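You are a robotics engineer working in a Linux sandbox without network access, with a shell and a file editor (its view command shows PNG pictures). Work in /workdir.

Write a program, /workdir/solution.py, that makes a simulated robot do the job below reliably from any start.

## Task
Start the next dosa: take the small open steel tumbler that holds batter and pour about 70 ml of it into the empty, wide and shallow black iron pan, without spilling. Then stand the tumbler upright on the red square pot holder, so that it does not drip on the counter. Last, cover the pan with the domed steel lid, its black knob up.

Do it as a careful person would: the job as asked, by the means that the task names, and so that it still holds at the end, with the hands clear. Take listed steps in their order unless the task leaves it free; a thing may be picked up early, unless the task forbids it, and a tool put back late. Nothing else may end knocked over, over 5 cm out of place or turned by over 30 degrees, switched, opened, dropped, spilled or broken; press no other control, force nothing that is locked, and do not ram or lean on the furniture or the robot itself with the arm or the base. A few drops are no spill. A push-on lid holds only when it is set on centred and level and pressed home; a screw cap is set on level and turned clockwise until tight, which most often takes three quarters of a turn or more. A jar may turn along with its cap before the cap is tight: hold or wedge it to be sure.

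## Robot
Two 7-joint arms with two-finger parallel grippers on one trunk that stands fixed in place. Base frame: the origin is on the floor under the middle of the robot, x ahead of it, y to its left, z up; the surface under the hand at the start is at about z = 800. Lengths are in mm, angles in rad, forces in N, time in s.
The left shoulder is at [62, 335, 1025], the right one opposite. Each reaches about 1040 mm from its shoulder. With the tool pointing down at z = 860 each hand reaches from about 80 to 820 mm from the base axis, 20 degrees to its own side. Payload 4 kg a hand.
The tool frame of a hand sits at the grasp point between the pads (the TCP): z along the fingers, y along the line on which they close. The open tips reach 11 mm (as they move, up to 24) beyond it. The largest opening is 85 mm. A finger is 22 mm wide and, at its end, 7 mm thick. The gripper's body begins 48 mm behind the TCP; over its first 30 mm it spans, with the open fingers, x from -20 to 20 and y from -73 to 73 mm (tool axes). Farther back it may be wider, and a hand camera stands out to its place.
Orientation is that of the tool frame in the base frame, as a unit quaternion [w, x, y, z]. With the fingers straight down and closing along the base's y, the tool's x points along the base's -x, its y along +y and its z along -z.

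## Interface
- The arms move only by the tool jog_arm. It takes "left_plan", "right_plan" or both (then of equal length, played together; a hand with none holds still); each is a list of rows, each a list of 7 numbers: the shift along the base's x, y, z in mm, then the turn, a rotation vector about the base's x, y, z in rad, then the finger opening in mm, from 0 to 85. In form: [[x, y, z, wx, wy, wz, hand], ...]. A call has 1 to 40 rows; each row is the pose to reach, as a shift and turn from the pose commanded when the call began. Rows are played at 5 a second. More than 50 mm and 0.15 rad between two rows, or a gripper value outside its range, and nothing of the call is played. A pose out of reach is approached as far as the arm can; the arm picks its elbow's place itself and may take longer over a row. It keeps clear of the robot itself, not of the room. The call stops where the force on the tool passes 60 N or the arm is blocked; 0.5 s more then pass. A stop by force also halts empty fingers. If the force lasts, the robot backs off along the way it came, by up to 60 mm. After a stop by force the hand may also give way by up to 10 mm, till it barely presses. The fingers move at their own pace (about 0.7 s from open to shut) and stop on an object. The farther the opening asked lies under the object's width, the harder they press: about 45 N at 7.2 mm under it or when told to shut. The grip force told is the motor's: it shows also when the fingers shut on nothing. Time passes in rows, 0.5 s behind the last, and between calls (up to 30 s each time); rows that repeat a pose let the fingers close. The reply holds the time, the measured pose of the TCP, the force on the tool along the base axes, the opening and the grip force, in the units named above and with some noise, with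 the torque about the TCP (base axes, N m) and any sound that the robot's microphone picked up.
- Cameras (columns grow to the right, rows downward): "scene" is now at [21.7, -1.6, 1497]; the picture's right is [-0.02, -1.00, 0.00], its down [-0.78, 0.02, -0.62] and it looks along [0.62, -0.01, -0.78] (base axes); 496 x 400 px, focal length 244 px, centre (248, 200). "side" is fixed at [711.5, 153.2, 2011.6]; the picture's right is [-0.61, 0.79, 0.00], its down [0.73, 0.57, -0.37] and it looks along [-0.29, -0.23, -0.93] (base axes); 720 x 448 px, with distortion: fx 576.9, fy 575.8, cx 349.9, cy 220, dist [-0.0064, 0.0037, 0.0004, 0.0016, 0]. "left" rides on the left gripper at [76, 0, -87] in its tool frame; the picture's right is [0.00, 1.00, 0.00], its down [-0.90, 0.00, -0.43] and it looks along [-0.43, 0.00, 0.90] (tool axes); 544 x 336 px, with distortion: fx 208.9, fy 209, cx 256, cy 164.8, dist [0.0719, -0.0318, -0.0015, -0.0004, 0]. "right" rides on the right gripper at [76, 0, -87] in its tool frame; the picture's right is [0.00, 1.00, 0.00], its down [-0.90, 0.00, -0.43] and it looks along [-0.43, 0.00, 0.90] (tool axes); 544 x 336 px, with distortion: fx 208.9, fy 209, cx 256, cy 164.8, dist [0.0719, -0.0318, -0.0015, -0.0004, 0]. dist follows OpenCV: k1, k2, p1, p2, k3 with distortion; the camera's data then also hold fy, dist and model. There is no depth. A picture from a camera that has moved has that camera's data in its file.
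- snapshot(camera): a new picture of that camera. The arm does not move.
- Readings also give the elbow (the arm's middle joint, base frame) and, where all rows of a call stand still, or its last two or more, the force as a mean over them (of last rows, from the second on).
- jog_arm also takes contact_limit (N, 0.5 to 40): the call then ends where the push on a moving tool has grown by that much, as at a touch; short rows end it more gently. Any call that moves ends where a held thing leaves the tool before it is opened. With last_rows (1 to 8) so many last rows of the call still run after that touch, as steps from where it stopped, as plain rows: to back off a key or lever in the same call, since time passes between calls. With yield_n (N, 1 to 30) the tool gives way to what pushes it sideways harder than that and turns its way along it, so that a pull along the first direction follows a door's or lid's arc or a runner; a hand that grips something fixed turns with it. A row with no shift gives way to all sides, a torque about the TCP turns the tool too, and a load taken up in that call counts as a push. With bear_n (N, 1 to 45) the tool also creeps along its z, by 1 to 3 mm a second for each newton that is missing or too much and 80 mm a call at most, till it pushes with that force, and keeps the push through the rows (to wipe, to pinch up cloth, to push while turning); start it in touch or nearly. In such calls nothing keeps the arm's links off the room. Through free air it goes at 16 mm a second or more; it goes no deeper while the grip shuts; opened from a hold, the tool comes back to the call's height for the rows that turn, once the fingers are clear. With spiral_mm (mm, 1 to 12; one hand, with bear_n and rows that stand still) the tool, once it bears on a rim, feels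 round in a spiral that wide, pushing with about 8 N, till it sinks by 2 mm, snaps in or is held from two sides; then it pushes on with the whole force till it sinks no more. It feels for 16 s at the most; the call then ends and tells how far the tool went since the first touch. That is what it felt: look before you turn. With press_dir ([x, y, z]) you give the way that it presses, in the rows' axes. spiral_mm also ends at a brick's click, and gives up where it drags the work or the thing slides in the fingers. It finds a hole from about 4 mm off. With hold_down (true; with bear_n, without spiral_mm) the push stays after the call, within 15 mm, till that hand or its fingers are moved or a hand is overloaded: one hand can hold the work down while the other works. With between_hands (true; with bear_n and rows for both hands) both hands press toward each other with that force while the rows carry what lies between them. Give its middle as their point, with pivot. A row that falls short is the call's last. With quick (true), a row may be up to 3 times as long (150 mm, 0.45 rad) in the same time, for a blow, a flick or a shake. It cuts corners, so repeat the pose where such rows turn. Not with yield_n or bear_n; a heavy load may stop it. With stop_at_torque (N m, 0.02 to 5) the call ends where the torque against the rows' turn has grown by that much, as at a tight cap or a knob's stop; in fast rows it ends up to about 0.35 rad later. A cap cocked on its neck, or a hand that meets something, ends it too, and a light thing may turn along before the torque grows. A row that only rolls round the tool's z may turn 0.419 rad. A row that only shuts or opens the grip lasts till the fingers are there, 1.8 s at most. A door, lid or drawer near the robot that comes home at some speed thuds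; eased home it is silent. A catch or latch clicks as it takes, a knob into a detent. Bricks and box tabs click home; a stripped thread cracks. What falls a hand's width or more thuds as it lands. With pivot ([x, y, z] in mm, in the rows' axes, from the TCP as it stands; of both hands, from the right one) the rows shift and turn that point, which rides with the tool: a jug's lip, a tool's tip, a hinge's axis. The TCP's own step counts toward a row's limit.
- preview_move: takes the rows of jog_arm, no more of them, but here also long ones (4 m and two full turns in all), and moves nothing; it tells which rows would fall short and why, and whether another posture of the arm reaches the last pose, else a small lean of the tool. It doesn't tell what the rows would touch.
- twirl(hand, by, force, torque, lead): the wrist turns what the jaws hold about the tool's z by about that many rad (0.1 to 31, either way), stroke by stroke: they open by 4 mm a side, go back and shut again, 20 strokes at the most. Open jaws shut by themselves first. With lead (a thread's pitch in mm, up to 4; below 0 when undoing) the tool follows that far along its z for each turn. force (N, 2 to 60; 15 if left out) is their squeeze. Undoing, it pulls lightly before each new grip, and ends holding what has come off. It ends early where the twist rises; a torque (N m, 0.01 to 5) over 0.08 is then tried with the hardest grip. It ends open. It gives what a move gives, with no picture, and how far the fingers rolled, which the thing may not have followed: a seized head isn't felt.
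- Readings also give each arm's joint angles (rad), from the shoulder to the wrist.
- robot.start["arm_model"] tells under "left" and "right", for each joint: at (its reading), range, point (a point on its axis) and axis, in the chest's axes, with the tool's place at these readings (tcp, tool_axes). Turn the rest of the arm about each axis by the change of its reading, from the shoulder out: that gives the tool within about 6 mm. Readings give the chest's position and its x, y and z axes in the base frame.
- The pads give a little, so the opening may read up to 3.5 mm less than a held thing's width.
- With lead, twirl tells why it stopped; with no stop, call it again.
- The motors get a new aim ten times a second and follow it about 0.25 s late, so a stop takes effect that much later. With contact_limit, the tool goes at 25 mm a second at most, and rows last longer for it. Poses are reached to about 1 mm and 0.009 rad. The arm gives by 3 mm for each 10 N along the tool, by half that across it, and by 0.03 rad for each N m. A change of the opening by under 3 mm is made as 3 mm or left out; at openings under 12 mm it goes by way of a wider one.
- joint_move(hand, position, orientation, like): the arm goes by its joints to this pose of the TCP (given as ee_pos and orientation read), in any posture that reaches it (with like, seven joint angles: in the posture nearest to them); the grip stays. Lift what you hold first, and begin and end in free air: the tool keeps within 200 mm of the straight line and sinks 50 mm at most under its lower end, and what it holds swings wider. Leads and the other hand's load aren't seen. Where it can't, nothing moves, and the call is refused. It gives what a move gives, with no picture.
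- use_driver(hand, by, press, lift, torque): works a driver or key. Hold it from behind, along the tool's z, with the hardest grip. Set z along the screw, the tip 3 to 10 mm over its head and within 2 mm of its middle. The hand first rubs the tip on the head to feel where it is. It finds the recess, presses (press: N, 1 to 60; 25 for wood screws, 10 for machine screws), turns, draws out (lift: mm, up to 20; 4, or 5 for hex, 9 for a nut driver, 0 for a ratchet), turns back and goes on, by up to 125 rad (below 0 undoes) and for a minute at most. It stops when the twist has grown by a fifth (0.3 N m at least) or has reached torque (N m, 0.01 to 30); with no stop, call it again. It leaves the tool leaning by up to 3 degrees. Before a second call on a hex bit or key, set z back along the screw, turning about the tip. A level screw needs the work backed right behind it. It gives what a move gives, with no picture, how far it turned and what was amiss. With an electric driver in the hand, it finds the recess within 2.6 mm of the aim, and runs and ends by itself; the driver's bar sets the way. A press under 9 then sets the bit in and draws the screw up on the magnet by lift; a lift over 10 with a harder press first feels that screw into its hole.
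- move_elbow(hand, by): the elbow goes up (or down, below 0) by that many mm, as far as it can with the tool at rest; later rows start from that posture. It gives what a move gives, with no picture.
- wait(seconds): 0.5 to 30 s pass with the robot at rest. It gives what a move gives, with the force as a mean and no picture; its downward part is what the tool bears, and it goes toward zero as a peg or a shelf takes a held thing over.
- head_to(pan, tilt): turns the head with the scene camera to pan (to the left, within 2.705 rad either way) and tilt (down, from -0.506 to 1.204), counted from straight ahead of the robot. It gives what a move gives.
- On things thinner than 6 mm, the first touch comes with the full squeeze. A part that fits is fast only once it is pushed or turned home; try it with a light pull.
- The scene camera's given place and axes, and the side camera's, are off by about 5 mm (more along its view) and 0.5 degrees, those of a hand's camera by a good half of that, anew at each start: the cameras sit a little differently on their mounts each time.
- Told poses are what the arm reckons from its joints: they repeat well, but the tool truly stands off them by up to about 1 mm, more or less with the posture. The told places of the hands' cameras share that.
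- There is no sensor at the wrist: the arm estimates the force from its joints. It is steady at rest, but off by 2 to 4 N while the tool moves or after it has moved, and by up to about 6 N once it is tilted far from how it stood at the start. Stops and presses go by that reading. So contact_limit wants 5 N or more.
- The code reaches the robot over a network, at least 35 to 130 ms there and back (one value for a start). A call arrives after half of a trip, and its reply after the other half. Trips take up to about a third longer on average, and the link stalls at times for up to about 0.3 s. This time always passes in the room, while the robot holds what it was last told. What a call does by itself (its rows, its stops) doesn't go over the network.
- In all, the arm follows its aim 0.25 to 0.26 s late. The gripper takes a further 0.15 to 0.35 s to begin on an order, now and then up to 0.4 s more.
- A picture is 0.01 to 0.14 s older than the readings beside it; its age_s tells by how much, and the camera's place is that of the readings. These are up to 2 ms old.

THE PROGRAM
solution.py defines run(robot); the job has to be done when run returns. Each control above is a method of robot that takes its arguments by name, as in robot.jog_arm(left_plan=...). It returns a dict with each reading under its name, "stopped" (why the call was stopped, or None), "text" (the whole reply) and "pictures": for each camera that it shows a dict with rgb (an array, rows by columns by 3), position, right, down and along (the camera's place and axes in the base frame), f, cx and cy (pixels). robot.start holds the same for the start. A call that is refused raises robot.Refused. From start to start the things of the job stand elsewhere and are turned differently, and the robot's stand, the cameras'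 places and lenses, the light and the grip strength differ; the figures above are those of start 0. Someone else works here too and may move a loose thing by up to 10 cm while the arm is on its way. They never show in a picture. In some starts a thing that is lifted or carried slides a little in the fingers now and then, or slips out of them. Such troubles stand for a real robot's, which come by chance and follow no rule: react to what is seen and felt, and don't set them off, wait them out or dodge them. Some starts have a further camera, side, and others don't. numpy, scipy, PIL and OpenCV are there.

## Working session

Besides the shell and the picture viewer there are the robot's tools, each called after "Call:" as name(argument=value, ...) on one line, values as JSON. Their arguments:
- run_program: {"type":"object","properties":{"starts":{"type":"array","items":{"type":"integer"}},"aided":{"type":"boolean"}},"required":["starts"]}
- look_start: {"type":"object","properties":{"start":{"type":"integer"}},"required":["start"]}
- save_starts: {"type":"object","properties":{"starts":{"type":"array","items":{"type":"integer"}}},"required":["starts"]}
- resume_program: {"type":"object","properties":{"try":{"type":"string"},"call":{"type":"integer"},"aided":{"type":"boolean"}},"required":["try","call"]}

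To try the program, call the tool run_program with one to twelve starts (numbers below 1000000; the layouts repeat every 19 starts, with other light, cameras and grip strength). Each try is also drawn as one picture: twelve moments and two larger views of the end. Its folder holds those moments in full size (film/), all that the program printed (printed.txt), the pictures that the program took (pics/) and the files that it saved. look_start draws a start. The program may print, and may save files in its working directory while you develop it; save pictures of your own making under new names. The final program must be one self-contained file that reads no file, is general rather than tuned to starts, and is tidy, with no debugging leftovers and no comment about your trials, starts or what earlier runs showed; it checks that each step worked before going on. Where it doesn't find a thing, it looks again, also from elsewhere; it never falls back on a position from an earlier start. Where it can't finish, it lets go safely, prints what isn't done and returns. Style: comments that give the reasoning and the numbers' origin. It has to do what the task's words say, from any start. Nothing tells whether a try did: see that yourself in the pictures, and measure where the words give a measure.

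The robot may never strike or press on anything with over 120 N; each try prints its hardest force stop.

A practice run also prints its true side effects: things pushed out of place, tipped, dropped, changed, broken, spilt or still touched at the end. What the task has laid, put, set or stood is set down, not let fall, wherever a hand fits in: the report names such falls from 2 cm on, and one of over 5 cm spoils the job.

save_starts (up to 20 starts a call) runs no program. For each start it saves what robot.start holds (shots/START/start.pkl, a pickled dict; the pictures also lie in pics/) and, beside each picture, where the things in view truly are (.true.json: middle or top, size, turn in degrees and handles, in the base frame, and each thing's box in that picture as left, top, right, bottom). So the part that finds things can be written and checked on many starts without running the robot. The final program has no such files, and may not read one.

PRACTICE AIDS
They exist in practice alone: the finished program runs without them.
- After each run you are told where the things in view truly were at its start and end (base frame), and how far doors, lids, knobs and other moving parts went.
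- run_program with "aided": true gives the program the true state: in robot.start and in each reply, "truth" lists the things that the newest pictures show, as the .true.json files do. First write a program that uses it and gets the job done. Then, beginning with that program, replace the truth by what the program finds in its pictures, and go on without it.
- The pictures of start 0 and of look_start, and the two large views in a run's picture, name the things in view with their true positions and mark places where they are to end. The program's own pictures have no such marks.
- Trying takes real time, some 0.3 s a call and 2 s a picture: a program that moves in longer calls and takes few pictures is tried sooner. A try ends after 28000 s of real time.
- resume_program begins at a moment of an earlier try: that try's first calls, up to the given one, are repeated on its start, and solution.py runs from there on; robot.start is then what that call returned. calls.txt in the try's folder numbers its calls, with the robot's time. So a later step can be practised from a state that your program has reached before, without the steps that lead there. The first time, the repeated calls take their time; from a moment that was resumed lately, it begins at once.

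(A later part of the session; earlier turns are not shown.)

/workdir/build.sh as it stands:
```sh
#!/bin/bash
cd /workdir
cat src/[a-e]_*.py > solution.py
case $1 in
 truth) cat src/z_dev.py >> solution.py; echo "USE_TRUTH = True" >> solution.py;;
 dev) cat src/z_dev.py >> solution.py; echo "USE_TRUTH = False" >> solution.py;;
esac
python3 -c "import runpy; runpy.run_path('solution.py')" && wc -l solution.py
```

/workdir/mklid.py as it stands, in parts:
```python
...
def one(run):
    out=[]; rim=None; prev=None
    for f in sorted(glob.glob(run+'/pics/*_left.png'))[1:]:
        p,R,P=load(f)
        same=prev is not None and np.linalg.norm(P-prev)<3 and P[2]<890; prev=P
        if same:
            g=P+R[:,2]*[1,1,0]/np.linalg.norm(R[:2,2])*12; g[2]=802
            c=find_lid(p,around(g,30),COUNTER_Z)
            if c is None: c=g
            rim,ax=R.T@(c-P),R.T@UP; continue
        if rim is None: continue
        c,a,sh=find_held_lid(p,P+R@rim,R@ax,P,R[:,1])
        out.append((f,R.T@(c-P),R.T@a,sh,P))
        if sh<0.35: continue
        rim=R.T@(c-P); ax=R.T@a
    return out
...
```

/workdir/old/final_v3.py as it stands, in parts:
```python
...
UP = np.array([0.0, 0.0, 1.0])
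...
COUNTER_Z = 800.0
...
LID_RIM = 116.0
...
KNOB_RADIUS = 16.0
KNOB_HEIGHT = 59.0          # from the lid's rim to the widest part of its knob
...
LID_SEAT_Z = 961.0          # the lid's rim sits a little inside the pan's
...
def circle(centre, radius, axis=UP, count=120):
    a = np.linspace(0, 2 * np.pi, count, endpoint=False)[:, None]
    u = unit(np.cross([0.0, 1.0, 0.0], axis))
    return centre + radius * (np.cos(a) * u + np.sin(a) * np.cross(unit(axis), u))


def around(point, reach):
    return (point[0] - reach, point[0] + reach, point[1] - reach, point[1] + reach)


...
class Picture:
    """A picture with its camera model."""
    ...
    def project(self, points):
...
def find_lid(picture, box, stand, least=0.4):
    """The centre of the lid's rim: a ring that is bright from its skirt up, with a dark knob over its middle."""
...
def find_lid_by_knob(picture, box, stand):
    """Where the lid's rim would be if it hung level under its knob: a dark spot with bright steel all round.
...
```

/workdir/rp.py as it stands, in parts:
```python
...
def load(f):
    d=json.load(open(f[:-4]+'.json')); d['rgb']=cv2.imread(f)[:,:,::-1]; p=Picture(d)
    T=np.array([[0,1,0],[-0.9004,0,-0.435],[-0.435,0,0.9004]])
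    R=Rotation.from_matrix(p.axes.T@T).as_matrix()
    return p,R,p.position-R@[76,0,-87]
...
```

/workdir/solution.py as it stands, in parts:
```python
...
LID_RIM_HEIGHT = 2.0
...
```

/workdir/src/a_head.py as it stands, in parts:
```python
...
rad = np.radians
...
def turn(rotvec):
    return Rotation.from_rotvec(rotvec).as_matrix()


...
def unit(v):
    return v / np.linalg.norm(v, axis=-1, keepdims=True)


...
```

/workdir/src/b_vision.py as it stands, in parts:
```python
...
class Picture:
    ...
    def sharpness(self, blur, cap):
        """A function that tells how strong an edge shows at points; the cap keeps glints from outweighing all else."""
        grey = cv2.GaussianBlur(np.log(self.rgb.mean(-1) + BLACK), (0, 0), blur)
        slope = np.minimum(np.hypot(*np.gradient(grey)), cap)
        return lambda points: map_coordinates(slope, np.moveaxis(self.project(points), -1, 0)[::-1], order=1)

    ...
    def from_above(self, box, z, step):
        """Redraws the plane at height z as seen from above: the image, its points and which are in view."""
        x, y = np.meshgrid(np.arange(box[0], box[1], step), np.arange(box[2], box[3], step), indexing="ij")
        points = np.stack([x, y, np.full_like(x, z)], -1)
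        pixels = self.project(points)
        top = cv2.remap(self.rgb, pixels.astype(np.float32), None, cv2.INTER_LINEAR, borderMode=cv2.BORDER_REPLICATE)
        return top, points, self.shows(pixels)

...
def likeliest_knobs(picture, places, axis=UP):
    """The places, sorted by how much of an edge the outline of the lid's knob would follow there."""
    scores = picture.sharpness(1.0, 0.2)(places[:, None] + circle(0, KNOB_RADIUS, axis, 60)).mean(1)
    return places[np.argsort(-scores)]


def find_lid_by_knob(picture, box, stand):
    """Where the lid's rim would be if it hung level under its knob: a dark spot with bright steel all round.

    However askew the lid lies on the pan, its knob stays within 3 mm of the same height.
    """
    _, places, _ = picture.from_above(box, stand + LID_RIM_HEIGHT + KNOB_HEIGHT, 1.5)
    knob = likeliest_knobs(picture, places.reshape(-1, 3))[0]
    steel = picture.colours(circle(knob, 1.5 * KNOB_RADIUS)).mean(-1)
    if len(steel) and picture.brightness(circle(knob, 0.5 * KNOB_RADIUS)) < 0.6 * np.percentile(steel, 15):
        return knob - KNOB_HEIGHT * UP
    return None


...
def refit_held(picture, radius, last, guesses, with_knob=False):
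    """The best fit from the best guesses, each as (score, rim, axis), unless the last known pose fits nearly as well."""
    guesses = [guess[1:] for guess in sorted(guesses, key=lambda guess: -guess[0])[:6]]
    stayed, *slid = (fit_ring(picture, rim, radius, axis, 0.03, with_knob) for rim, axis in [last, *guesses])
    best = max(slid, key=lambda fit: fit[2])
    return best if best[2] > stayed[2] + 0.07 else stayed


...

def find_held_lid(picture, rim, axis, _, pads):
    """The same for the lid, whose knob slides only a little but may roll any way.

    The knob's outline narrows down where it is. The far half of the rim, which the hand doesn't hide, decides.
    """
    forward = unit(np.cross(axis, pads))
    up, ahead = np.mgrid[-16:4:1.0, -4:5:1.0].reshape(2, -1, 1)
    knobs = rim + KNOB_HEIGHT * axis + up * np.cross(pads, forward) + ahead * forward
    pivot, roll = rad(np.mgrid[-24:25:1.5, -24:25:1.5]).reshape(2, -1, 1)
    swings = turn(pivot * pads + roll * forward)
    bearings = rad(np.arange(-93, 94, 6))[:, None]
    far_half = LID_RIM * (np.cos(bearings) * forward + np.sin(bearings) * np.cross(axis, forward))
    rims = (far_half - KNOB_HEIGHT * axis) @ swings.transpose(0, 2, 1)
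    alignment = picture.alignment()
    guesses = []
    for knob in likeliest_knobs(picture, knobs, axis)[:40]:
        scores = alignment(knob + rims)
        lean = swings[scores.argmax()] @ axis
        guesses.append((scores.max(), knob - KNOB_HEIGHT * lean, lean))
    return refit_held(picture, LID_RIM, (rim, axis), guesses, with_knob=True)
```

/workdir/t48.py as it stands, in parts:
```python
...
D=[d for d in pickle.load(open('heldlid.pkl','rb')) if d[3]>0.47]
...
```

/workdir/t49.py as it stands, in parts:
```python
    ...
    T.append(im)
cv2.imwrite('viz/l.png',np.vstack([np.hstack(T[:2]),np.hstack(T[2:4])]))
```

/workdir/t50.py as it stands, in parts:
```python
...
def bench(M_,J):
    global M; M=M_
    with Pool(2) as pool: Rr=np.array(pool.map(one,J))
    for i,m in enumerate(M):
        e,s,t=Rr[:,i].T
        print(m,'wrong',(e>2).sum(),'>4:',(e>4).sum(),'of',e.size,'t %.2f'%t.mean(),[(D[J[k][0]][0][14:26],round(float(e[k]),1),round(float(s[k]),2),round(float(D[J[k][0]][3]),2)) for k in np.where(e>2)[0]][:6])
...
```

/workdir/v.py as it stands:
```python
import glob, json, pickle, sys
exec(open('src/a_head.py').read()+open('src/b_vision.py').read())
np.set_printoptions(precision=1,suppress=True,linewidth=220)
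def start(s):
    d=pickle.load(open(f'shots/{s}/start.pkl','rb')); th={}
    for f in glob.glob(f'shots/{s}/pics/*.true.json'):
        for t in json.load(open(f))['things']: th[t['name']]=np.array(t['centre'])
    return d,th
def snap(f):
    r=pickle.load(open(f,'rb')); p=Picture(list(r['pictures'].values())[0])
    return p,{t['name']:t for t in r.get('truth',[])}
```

View /workdir/viz/drips.png

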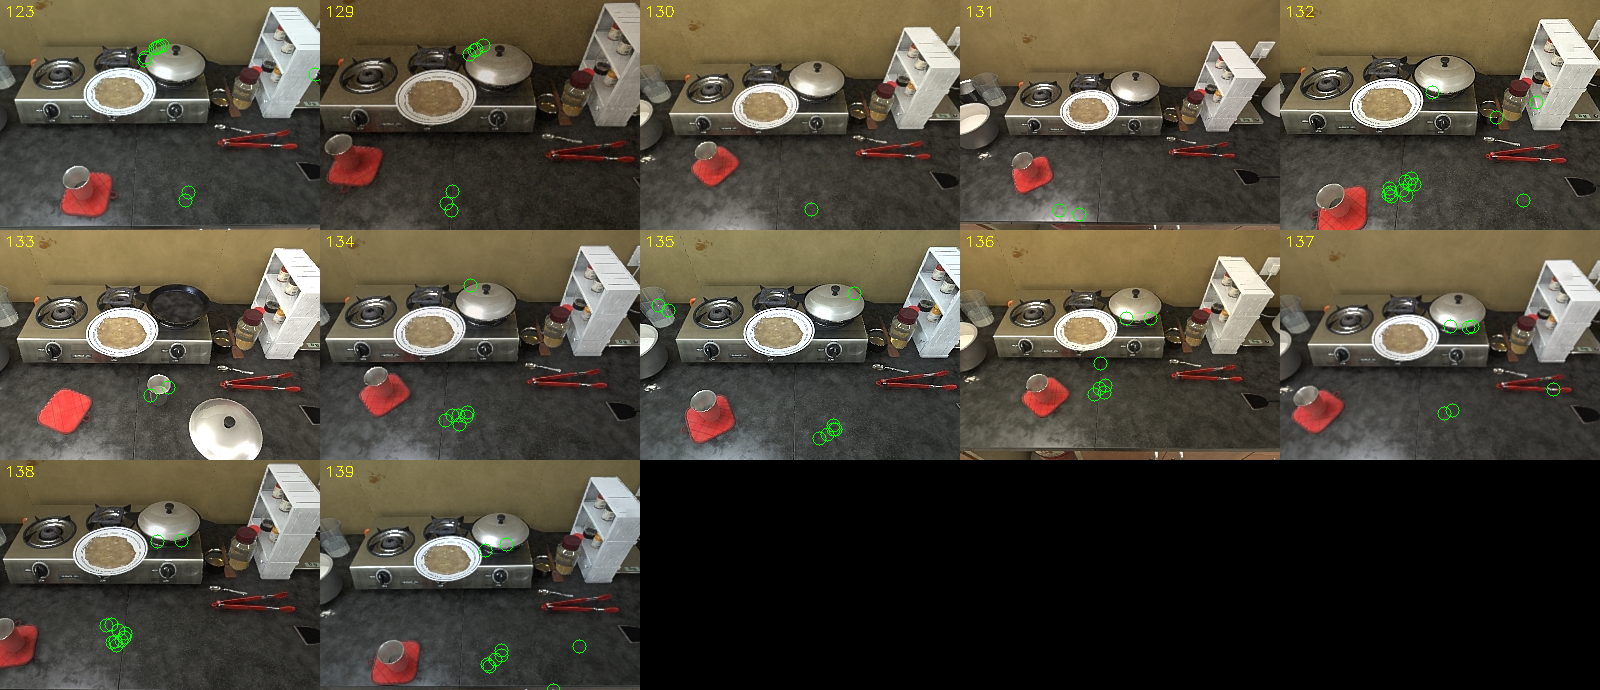

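```bash
cd /workdir && cat runs/032_start136/printed.txt; cat > t53.py <<'E'
from rp import *
run='runs/032_start136/pics/'
T=[]
for f in sorted(glob.glob(run+'*_left.png'))[1:]:
    p,R,P=load(f); print(f[-12:-9],P.round(),end='; ')
    if P[2]<870 or 1040<P[2]<1075:
        im=cv2.imread(f)[90:336,130:400].copy(); cv2.putText(im,f[-12:-9]+' z%.0f'%P[2],(4,16),0,.5,(0,255,255),1); T.append(im)
while len(T)%6: T.append(T[0]*0)
cv2.imwrite('viz/l.png',np.vstack([np.hstack(T[i:i+6]) for i in range(0,len(T),6)]))
E
python3 t53.py
```

```text
Trying again, since the tumbler had slid in the fingers and needs a new grip.
Trying again, since the tumbler had slid in the fingers and needs a new grip.
Poured about 70 ml.
Trying again, since the lid slipped out of the fingers.
Trying again, since the lid slipped out of the fingers.
Trying again, since the lid slipped out of the fingers.
Gripping the lid anew, since it slid in the fingers.
Done: the batter is poured, the tumbler stands on the pot holder and the pan is covered.
200 [ 365. -129.  998.]; 202 [ 387. -195.  906.]; 204 [ 400. -241.  858.]; 207 [ 400. -241.  859.]; 218 [ 366. -128.  998.]; 220 [ 387. -195.  906.]; 222 [ 400. -240.  858.]; 224 [ 400. -240.  858.]; 235 [ 369. -121.  998.]; 237 [ 388. -189.  906.]; 239 [ 400. -236.  858.]; 241 [ 400. -235.  858.]; 244 [ 400. -235. 1064.]; 249 [ 699.   -6. 1150.]; 256 [ 370. -120.  998.]; 258 [ 390. -187.  905.]; 260 [ 402. -233.  858.]; 262 [ 401. -234.  858.]; 264 [ 402. -234. 1065.]; 269 [ 398. -233.  911.]; 272 [ 398. -234.  865.]; 278 [ 369. -129.  998.]; 281 [ 386. -185.  906.]; 283 [ 400. -233.  858.]; 285 [ 400. -232.  858.]; 287 [ 400. -232. 1064.]; 289 [ 552.   74. 1095.]; 290 [ 552.   74. 1095.]; 292 [ 822.  -75. 1064.]; 295 [ 821.  -75. 1019.]; 300 [ 725.  -22. 1159.];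 
```

View /workdir/viz/l.png

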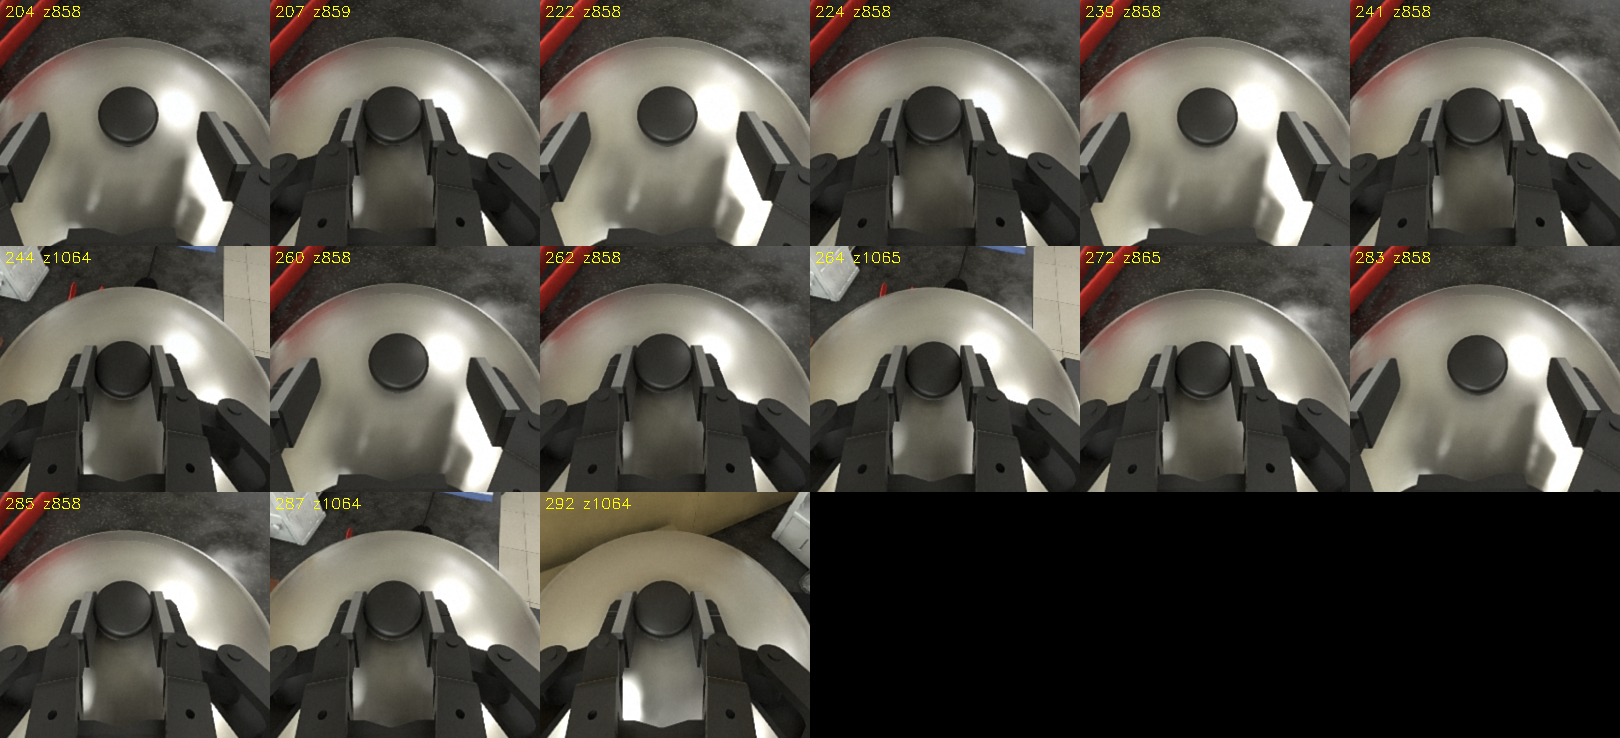

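```bash
cd /workdir && python3 - <<'E'
s=open('src/b_vision.py').read()
s=s.replace('"""The best fit from the best guesses, each as (score, rim, axis), unless the last known pose fits nearly as well."""','"""The best fit from the guesses, each as (score, rim, axis), unless the last known pose fits nearly as well."""')
open('src/b_vision.py','w').write(s)
E
./build.sh; awk 'length>120' solution.py; for d in runs/02[0-9]_* runs/019_*; do case $d in runs/025*) continue;; esac; echo $d $(ls $d/snap_*left*.pkl 2>/dev/null | wc -l) $(tail -c 250 $d/printed.txt | tr '\n' '|'); done
```

```text
1078 solution.py
runs/020_start32 19 moved.|EVENT #28 stopped in row 5 (left hand): the held thing left the tool; the commanded pose is now the measured one []|Trying again, since the lid slipped out of the fingers.|MOVED #42 steel pan lid [315.0, -198.0, 832.0] [311.0, -199.0, 832.0]||
runs/021_start34 11 Poured about 70 ml.|Done: the batter is poured, the tumbler stands on the pot holder and the pan is covered.||
runs/022_start37 19 Trying again, since the pot holder has been moved.|Trying again, since the lid is out of the hand's sight.|Gripping the lid anew, since it slid in the fingers.|Done: the batter is poured, the tumbler stands on the pot holder and the pan is covered.||
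runs/022_start47 21 d anew, since it slid in the fingers.|MOVED #165 steel pan lid [357.0, -273.0, 832.0] [360.0, -272.0, 832.0]|Trying again, since the lid lies askew on the pan.|Done: the batter is poured, the tumbler stands on the pot holder and the pan is covered.||
runs/023_start47 11 Done: lid||
runs/024_start14 11 Done: lid||
runs/026_start101 0 left in the tumbler ['37/25', '38/30', '35/25']|
runs/027_start102 0 left in the tumbler ['-4/8', '12/26', '22/11']|
runs/028_start108 0 left in the tumbler ['67/51', '66/35', '65/50']|
runs/029_start101 0 Trying again, since the tumbler had slid in the fingers and needs a new grip.|Trying again, since the tumbler had slid in the fingers and needs a new grip.|Poured about 70 ml.|
runs/019_start23 15 EVENT #12 stopped in row 7 (left hand): the held thing left the tool; the commanded pose is now the measured one []|Trying again, since the lid slipped out of the fingers.||
```

```bash
cd /workdir && ls runs/023_start47/*.pkl runs/024_start14/*.pkl | xargs -n1 basename | tr '\n' ' '; sed -n '/^_run = run/,$p' runs/024_start14/solution.py | head -60; grep -n "held\|true in hand\|lean" runs/024_start14/log.txt runs/023_start47/log.txt | cut -c1-170; head -3 runs/024_start14/calls.txt
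```

```text
snap_002_left_cover_pan-persist.pkl snap_004_left_close_in-grasp.pkl snap_006_left_close_in-grasp.pkl snap_008_left_close_in-grasp.pkl snap_010_left_grasp-cover_pan.pkl snap_012_left_check_load-check_load.pkl snap_014_left_locate_pan-cover_pan.pkl snap_015_left_check_load-check_load.pkl snap_017_left_check_load-check_load.pkl snap_020_left_check_load-check_load.pkl snap_024_left_cover_pan-persist.pkl snap_002_left_cover_pan-persist.pkl snap_004_left_close_in-grasp.pkl snap_006_left_close_in-grasp.pkl snap_008_left_close_in-grasp.pkl snap_010_left_grasp-cover_pan.pkl snap_012_left_check_load-check_load.pkl snap_014_left_locate_pan-cover_pan.pkl snap_015_left_check_load-check_load.pkl snap_017_left_check_load-check_load.pkl snap_020_left_check_load-check_load.pkl snap_024_left_cover_pan-persist.pkl _run = run
def run(robot):
    import sys
    out = sys.stdout
    sys.stdout = open("log.txt", "w", buffering=1)
    try: _run(_Spy(robot))
    finally: sys.stdout = out
    print("".join(l for l in open("log.txt") if l[:5] in ("MOVED", "EVENT", "Tryin", "Stopp", "Done:", "Poure", "Gripp", "The l", "The r"))[-500:])
USE_TRUTH = False
def _run(robot):
    job = Job(robot)
    job.left.place = "work"; job.right.place = "park"
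    job.pan = np.array([*np.add(_truth["iron dosa pan"]["centre"][:2], [3, -3]), 965.0]) if "iron dosa pan" in _truth else np.array([779, -79, 965.0])
    job.lid_carried = True
    job.persist(job.cover_pan)
    print("Done: lid")
runs/024_start14/log.txt:3:   lid lean 5.6 share 0.96 true [(array([ 5.,  5., 39.]), 5)]
runs/024_start14/log.txt:12:   #10 true in hand [-23.4  -2.   22.6] tilt 4
runs/024_start14/log.txt:15:   #12 true in hand [-24.   -3.4  22.8] tilt 7
runs/024_start14/log.txt:16:   held [-50.   -7.1  42.5] [0.7 6.9] share 0.60 rim z 1004.6
runs/024_start14/log.txt:18:   #14 true in hand [-23.3  -3.1  22.4] tilt 1
runs/024_start14/log.txt:20:   #15 true in hand [-23.3  -3.1  22.4] tilt 1
runs/024_start14/log.txt:21:   held [-49.3  -6.9  42.5] [0.7 6.9] share 0.49 rim z 1036.2
runs/024_start14/log.txt:23:   #17 true in hand [-24.   -2.6  22.9] tilt 0
runs/024_start14/log.txt:24:   held [-50.1  -7.   42.7] [0.7 6.9] share 0.59 rim z 1006.1
runs/024_start14/log.txt:28:   #20 true in hand [-23.9  -3.2  22.3] tilt 1
runs/024_start14/log.txt:29:   held [-50.   -7.2  42.1] [0.7 6.9] share 0.60 rim z 960.2
runs/024_start14/log.txt:34:   lid lean 0.8 share 0.89 true [(array([ 1., -1., 39.]), 1)]
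runs/023_start47/log.txt:3:   lid lean 6.3 share 0.54 true [(array([-13.,  11.,  40.]), 8)]
runs/023_start47/log.txt:12:   #10 true in hand [-21.8  -0.7  22.1] tilt 9
runs/023_start47/log.txt:15:   #12 true in hand [-22.1  -1.4  22.1] tilt 9
runs/023_start47/log.txt:16:   held [-50.5  -3.9  33.8] [-8.   2.3] share 0.61 rim z 1007.6
runs/023_start47/log.txt:18:   #14 true in hand [-21.6  -1.1  21.3] tilt 1
runs/023_start47/log.txt:20:   #15 true in hand [-21.4  -0.4  22. ] tilt 0
runs/023_start47/log.txt:21:   held [-50.5  -3.3  34. ] [-8.   2.3] share 0.57 rim z 1036.4
runs/023_start47/log.txt:23:   #17 true in hand [-22.1  -0.8  21.5] tilt 0
runs/023_start47/log.txt:24:   held [-50.3  -3.7  33.8] [-8.   2.3] share 0.62 rim z 1007.2
runs/023_start47/log.txt:28:   #20 true in hand [-22.1  -1.2  21. ] tilt 1
runs/023_start47/log.txt:29:   held [-50.4  -4.1  33.7] [-8.   2.3] share 0.62 rim z 961.9
runs/023_start47/log.txt:34:   lid lean 1.0 share 0.88 true [(array([ 1.,  1., 39.]), 1)]
1 8.1 s joint_move
2 16.1 s joint_move
3 17.4 s head_to
```

```bash
cd /workdir && cat > t54.py <<'E'
from rp import *
import runpy
old=runpy.run_path('old/final_v3.py')
for run in sorted(glob.glob('runs/02[0-4]_*')+glob.glob('runs/018_*')):
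    st={}
    s=run[5:]
    for f in sorted(glob.glob(run+'/snap_*_left_*.pkl')):
        r=pickle.load(open(f,'rb')); last=r['last']
        if last['left_finger_gap']>60: st={}; continue
        p=Picture(r['pictures']['left']); t=[t for t in r.get('truth',[]) if t['name']=='steel pan lid']
        if not t: continue
        t=t[0]; w,x,y,z=last['left_orientation']; R=Rotation.from_quat([x,y,z,w]).as_matrix(); P=np.array(last['left_ee_pos'])
        if 'grasp' in f:
            c=find_lid(p,around(P,40),COUNTER_Z) if P[2]<900 else find_lid_by_knob(p,around(P,40),LID_SEAT_Z)
            if c is None: c=np.array(t['centre'])-30*UP
            st={k:(R.T@(c-P),R.T@UP) for k in 'on'}; s+=' G'; continue
        if 'check_load' not in f or not st: continue
        s+=' '
        for k,fn,pic in (('o',old['find_held_lid'],old['Picture'](r['pictures']['left'])),('n',find_held_lid,p)):
            c,a,sh=fn(pic,P+R@st[k][0],R@st[k][1],P,R[:,1]); st[k]=R.T@(c-P),R.T@a
            s+='%s%.0f'%('/'*(k=='n'),np.linalg.norm((c+31*a-t['centre'])[:2]))
    print(s)
E
OMP_NUM_THREADS=1 python3 t54.py
```

```text
018_start25 G 3/3 3/3 3/3 4/4 3/3
018_start26 G 5/5 4/4 5/5 4/4 5/5
018_start27 G G G 2/2 2/2 2/2 3/3 2/2
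018_start28 G 6/6 6/6 6/6 7/7 7/7
018_start29 G 3/3 3/3 4/4 3/3 3/3
018_start30 G 3/3 2/2 3/3 3/3 4/4
018_start31 G 1/1 1/1 1/1 2/2 2/2
018_start32 G G G 3/3 3/3 4/4 3/3 4/4
018_start33 G 3/3 2/2 3/3 2/2 3/3
018_start34 G G 2/2 3/3 3/3 4/4 4/4
018_start35 G 4/4 4/4 5/5 5/5 4/4
018_start36 G 2/2 2/2 2/2 3/3 4/4
020_start32 G G G 3/3 4/4 4/4 3/3 4/4
021_start34 G 3/3 3/3 4/4 3/3 4/4
022_start37 G 5/5 5/5 5/5 G 5/5 4/4 5/5 5/5
022_start47 G 2/2 2/2 2/2 G 2/2 2/2 2/2 1/1 1/1
023_start47 G 1/3 2/4 2/4 2/4
024_start14 G 4/4 4/4 4/4 4/4
```

```bash
cd /workdir && sed -e "s#sorted(glob.glob('runs/02\[0-4\]_\*')+glob.glob('runs/018_\*'))#['runs/023_start47']#" -e "s#s+='%s%.0f'%.*#print(k,c+31*a-t['centre'],'%.2f'%sh,np.degrees(np.arccos(a[2])).round(1),t['tilt'])#" t54.py > t55.py && python3 t55.py; grep "find " runs/023_start47/log.txt; cp solution.py old/final_v4.py; rm -rf old/src_v7; cp -r src old/src_v7
```

```text
o [0.9 1.  0.3] 0.60 8.7 9
n [-1.7  2.4  0.7] 0.62 7.5 9
o [ 1.3  1.  -0.6] 0.57 0.3 0
n [-1.   3.4 -0.6] 0.55 1.5 0
o [1.6 1.  0.2] 0.62 0.3 0
n [-3.   2.9  0.1] 0.63 1.7 0
o [ 1.7  0.6 -0.1] 0.62 1.2 1
n [-2.4  3.2 -0.3] 0.54 2.4 1
023_start47 G    
   find steel pan lid [ 0.1  7.6 12.2]
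   find steel pan lid [ 3.   1.5 16. ]
   find steel pan lid [ 2.   0.5 16. ]
   find steel pan lid [ 2.5 -0.5 16. ]
   find steel pan lid [ 3.  -1.5 16. ]
   find steel pan lid [ 2.  -1.5 17. ]
   find iron dosa pan [ 3.1  2.  -4.9]
   find steel pan lid [1.4 3.3 1.6]
```

```bash
cd /workdir && cat > t56.py <<'E'
from rp import *
import runpy
old=runpy.run_path('old/final_v3.py')
run='runs/023_start47'; st={}; T=[]
for f in sorted(glob.glob(run+'/snap_*_left_*.pkl')):
    r=pickle.load(open(f,'rb')); last=r['last']
    if last['left_finger_gap']>60: continue
    p=Picture(r['pictures']['left']); w,x,y,z=last['left_orientation']; R=Rotation.from_quat([x,y,z,w]).as_matrix(); P=np.array(last['left_ee_pos'])
    if 'grasp' in f:
        c=find_lid_by_knob(p,around(P,40),LID_SEAT_Z); st={k:(R.T@(c-P),R.T@UP) for k in 'on'}; print(R.T@(c+KNOB_HEIGHT*UP-P)); continue
    if 'check_load' not in f: continue
    im=cv2.resize(p.rgb[:,:,::-1].astype(np.uint8),None,fx=2.5,fy=2.5,interpolation=cv2.INTER_CUBIC)
    for k,fn,pic,col in (('o',old['find_held_lid'],old['Picture'](r['pictures']['left']),(0,255,0)),('n',find_held_lid,p,(0,0,255))):
        c,a,sh=fn(pic,P+R@st[k][0],R@st[k][1],P,R[:,1]); st[k]=R.T@(c-P),R.T@a
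        print(k,'knob',R.T@(c+KNOB_HEIGHT*a-P),'rim',st[k][0],np.degrees([np.arctan2(-st[k][1][2],st[k][1][0]),st[k][1][1]]),'%.2f'%sh)
        for q in p.project(np.vstack([circle(c,LID_RIM,a,120),circle(c+KNOB_HEIGHT*a,KNOB_RADIUS,a,40)])): cv2.circle(im,tuple((2.5*q+.75).astype(int)),1,col,-1)
    T.append(im[280:,150:1150])
cv2.imwrite('viz/l.png',np.vstack([T[0],T[2]]))
E
python3 t56.py
```

```text
[ 3.5 -0.9  9.9]
o knob [ 4.2 -1.6 11.8] rim [-50.5  -3.9  33.9] [22.   2.3] 0.60
n knob [ 2.8 -1.7  8.5] rim [-51.4  -3.9  31.7] [23.2  2.2] 0.62
o knob [ 4.2 -0.8 11.9] rim [-50.5  -3.3  34. ] [22.   2.4] 0.57
n knob [ 2.8 -1.2  8.3] rim [-51.4  -3.5  31.6] [23.2  2.2] 0.55
o knob [ 4.4 -1.4 11.8] rim [-50.3  -3.7  33.8] [21.9  2.2] 0.62
n knob [ 2.1 -0.7  6.4] rim [-51.8  -3.3  30.2] [23.8  2.5] 0.63
o knob [ 4.3 -1.2 11.8] rim [-50.4  -4.1  33.7] [21.9  2.9] 0.62
n knob [ 2.  -1.5  6.4] rim [-51.9  -4.4  30.3] [23.9  2.7] 0.54
```

View /workdir/viz/l.png

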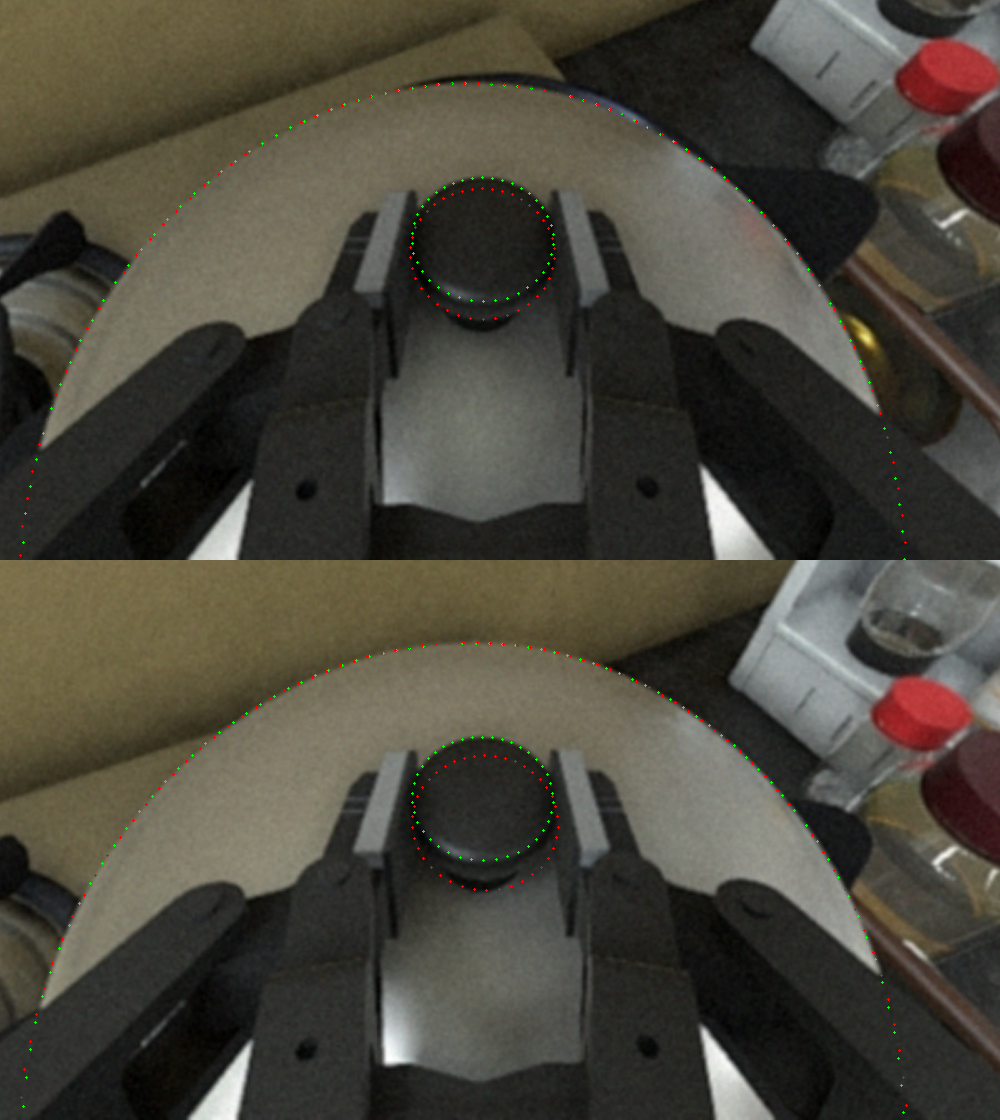

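```bash
cd /workdir && python3 - <<'E'
s=open('src/b_vision.py').read()
i=s.index('def find_held_lid'); 
s=s[:i]+'''def find_held_lid(picture, rim, axis, _, pads):
    """The same for the lid, whose knob slides only a little but may roll any way.

    It goes by the far halves of knob and rim. The knob's near side shows three edges, and the hand hides the rim's.
    """
    forward = unit(np.cross(axis, pads))
    up, ahead = np.mgrid[-16:4:1.0, -4:5:1.0].reshape(2, -1, 1)
    knobs = rim + KNOB_HEIGHT * axis + up * np.cross(pads, forward) + ahead * forward
    pivot, roll = rad(np.mgrid[-24:25:1.5, -24:25:1.5]).reshape(2, -1, 1)
    swings = turn(pivot * pads + roll * forward)
    bearings = rad(np.arange(-93, 94, 6))[:, None]
    far_half = np.cos(bearings) * forward + np.sin(bearings) * np.cross(axis, forward)
    rims = (LID_RIM * far_half - KNOB_HEIGHT * axis) @ swings.transpose(0, 2, 1)
    alignment = picture.alignment()
    knob_scores = alignment(knobs[:, None] + KNOB_RADIUS * far_half)
    guesses = []
    for k in np.argsort(-knob_scores)[:40]:
        scores = alignment(knobs[k] + rims) + 0.5 * knob_scores[k]
        lean = swings[scores.argmax()] @ axis
        guesses.append((scores.max(), knobs[k] - KNOB_HEIGHT * lean, lean))
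    return refit_held(picture, LID_RIM, (rim, axis), guesses, with_knob=True)
'''
open('src/b_vision.py','w').write(s)
E
python3 t56.py; cat > t52.py <<'E'
from t50 import *
bench({'src':find_held_lid},[(k,j) for k in range(len(D)) for j in (1,2,3)])
E
time OMP_NUM_THREADS=1 timeout 575 python3 t52.py
```

```text
[ 3.5 -0.9  9.9]
o knob [ 4.2 -1.6 11.8] rim [-50.5  -3.9  33.9] [22.   2.3] 0.60
n knob [ 4.2 -1.6 11.8] rim [-50.5  -3.9  33.8] [22.   2.3] 0.61
o knob [ 4.2 -0.8 11.9] rim [-50.5  -3.3  34. ] [22.   2.4] 0.57
n knob [ 4.2 -0.8 11.9] rim [-50.5  -3.3  34. ] [22.   2.4] 0.57
o knob [ 4.4 -1.4 11.8] rim [-50.3  -3.7  33.8] [21.9  2.2] 0.62
n knob [ 4.4 -1.4 11.8] rim [-50.3  -3.7  33.8] [21.9  2.2] 0.62
o knob [ 4.3 -1.2 11.8] rim [-50.4  -4.1  33.7] [21.9  2.9] 0.62
n knob [ 4.3 -1.2 11.8] rim [-50.4  -4.1  33.7] [21.9  2.9] 0.62
src wrong 27 >4: 16 of 747 t 0.57 [('102/pics/134', 6.1, 0.53, 0.6), ('102/pics/134', 6.0, 0.54, 0.6), ('102/pics/134', 6.1, 0.54, 0.6), ('103/pics/135', 5.1, 0.54, 0.61), ('110/pics/183', 2.7, 0.57, 0.53), ('110/pics/183', 2.7, 0.57, 0.53)]
real	3m40.292s
user	7m9.272s
sys	0m1.702s
```

```bash
cd /workdir && cat > t52.py <<'E'
from t50 import *
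import t50
t50.M={'src':find_held_lid}
J=[(k,j) for k in range(len(D)) for j in (4,5)]
with Pool(2) as pool: Rr=np.array(pool.map(t50.one,J))
e,s,t=Rr[:,0].T
for k in np.where(e>2)[0]: d=D[J[k][0]]; print(d[0][14:26],d[4].round(),'%.1f %.2f true %.2f'%(e[k],s[k],d[3]))
E
time OMP_NUM_THREADS=1 timeout 575 python3 t52.py
```

```text
101/pics/134 [ 827.  -80. 1025.] 2.2 0.40 true 0.60
102/pics/134 [ 771. -123. 1019.] 6.0 0.54 true 0.60
110/pics/183 [ 306. -157. 1062.] 2.7 0.57 true 0.53
110/pics/183 [ 306. -157. 1062.] 2.7 0.57 true 0.53
112/pics/135 [ 771.  -75. 1019.] 7.0 0.49 true 0.61
119/pics/135 [ 822.  -27. 1020.] 6.2 0.51 true 0.65
120/pics/271 [ 823.  -77. 1067.] 2.2 0.62 true 0.58
120/pics/271 [ 823.  -77. 1067.] 2.2 0.62 true 0.58
123/pics/137 [ 819.  -73. 1020.] 3.4 0.50 true 0.62
125/pics/133 [ 772.  -76. 1019.] 6.3 0.57 true 0.58
123/pics/135 [ 821.  -75. 1019.] 3.5 0.46 true 0.63
131/pics/196 [ 772.  -77. 1026.] 7.8 0.48 true 0.60
134/pics/140 [ 773.  -27. 1019.] 5.4 0.50 true 0.59
136/pics/222 [ 400. -240.  858.] 3.6 0.63 true 0.53
137/pics/137 [ 770.  -75. 1019.] 7.9 0.53 true 0.67
139/pics/129 [ 552.   71. 1099.] 5.8 0.43 true 0.54
real	2m25.524s
user	4m45.004s
sys	0m1.248s
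```

```bash
cd /workdir && ./build.sh; awk 'length>120' solution.py; python3 -m pyflakes solution.py 2>/dev/null; cp solution.py old/final_v4.py; rm -rf old/src_v7; cp -r src old/src_v7; grep -n "likeliest_knobs\|sharpness" solution.py
```

```text
1079 solution.py
126:    def sharpness(self, blur, cap):
257:def likeliest_knobs(picture, places, axis=UP):
259:    scores = picture.sharpness(1.0, 0.2)(places[:, None] + circle(0, KNOB_RADIUS, axis, 60)).mean(1)
269:    knob = likeliest_knobs(picture, places.reshape(-1, 3))[0]
435:        return sharpness(edge[in_view]).mean()
440:    sharpness = picture.sharpness(0.7, 0.04)
```

```bash
cd /workdir && python3 - <<'E'
s=open('src/b_vision.py').read()
i=s.index('def likeliest_knobs'); j=s.index('def find_lid_by_knob')
s=s[:i]+s[j:]
s=s.replace('''    _, places, _ = picture.from_above(box, stand + LID_RIM_HEIGHT + KNOB_HEIGHT, 1.5)
    knob = likeliest_knobs(picture, places.reshape(-1, 3))[0]
''','''    places = picture.from_above(box, stand + LID_RIM_HEIGHT + KNOB_HEIGHT, 1.5)[1].reshape(-1, 3)
    knob = places[picture.sharpness(1.0, 0.2)(places[:, None] + circle(0, KNOB_RADIUS, count=60)).mean(1).argmax()]
''')
open('src/b_vision.py','w').write(s)
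E
./build.sh; awk 'length>120' solution.py; python3 t56.py | head -3; cp solution.py old/final_v4.py; rm -rf old/src_v7; cp -r src old/src_v7
```

```text
1073 solution.py
[ 3.5 -0.9  9.9]
o knob [ 4.2 -1.6 11.8] rim [-50.5  -3.9  33.9] [22.   2.3] 0.60
n knob [ 4.2 -1.6 11.8] rim [-50.5  -3.9  33.8] [22.   2.3] 0.61
```

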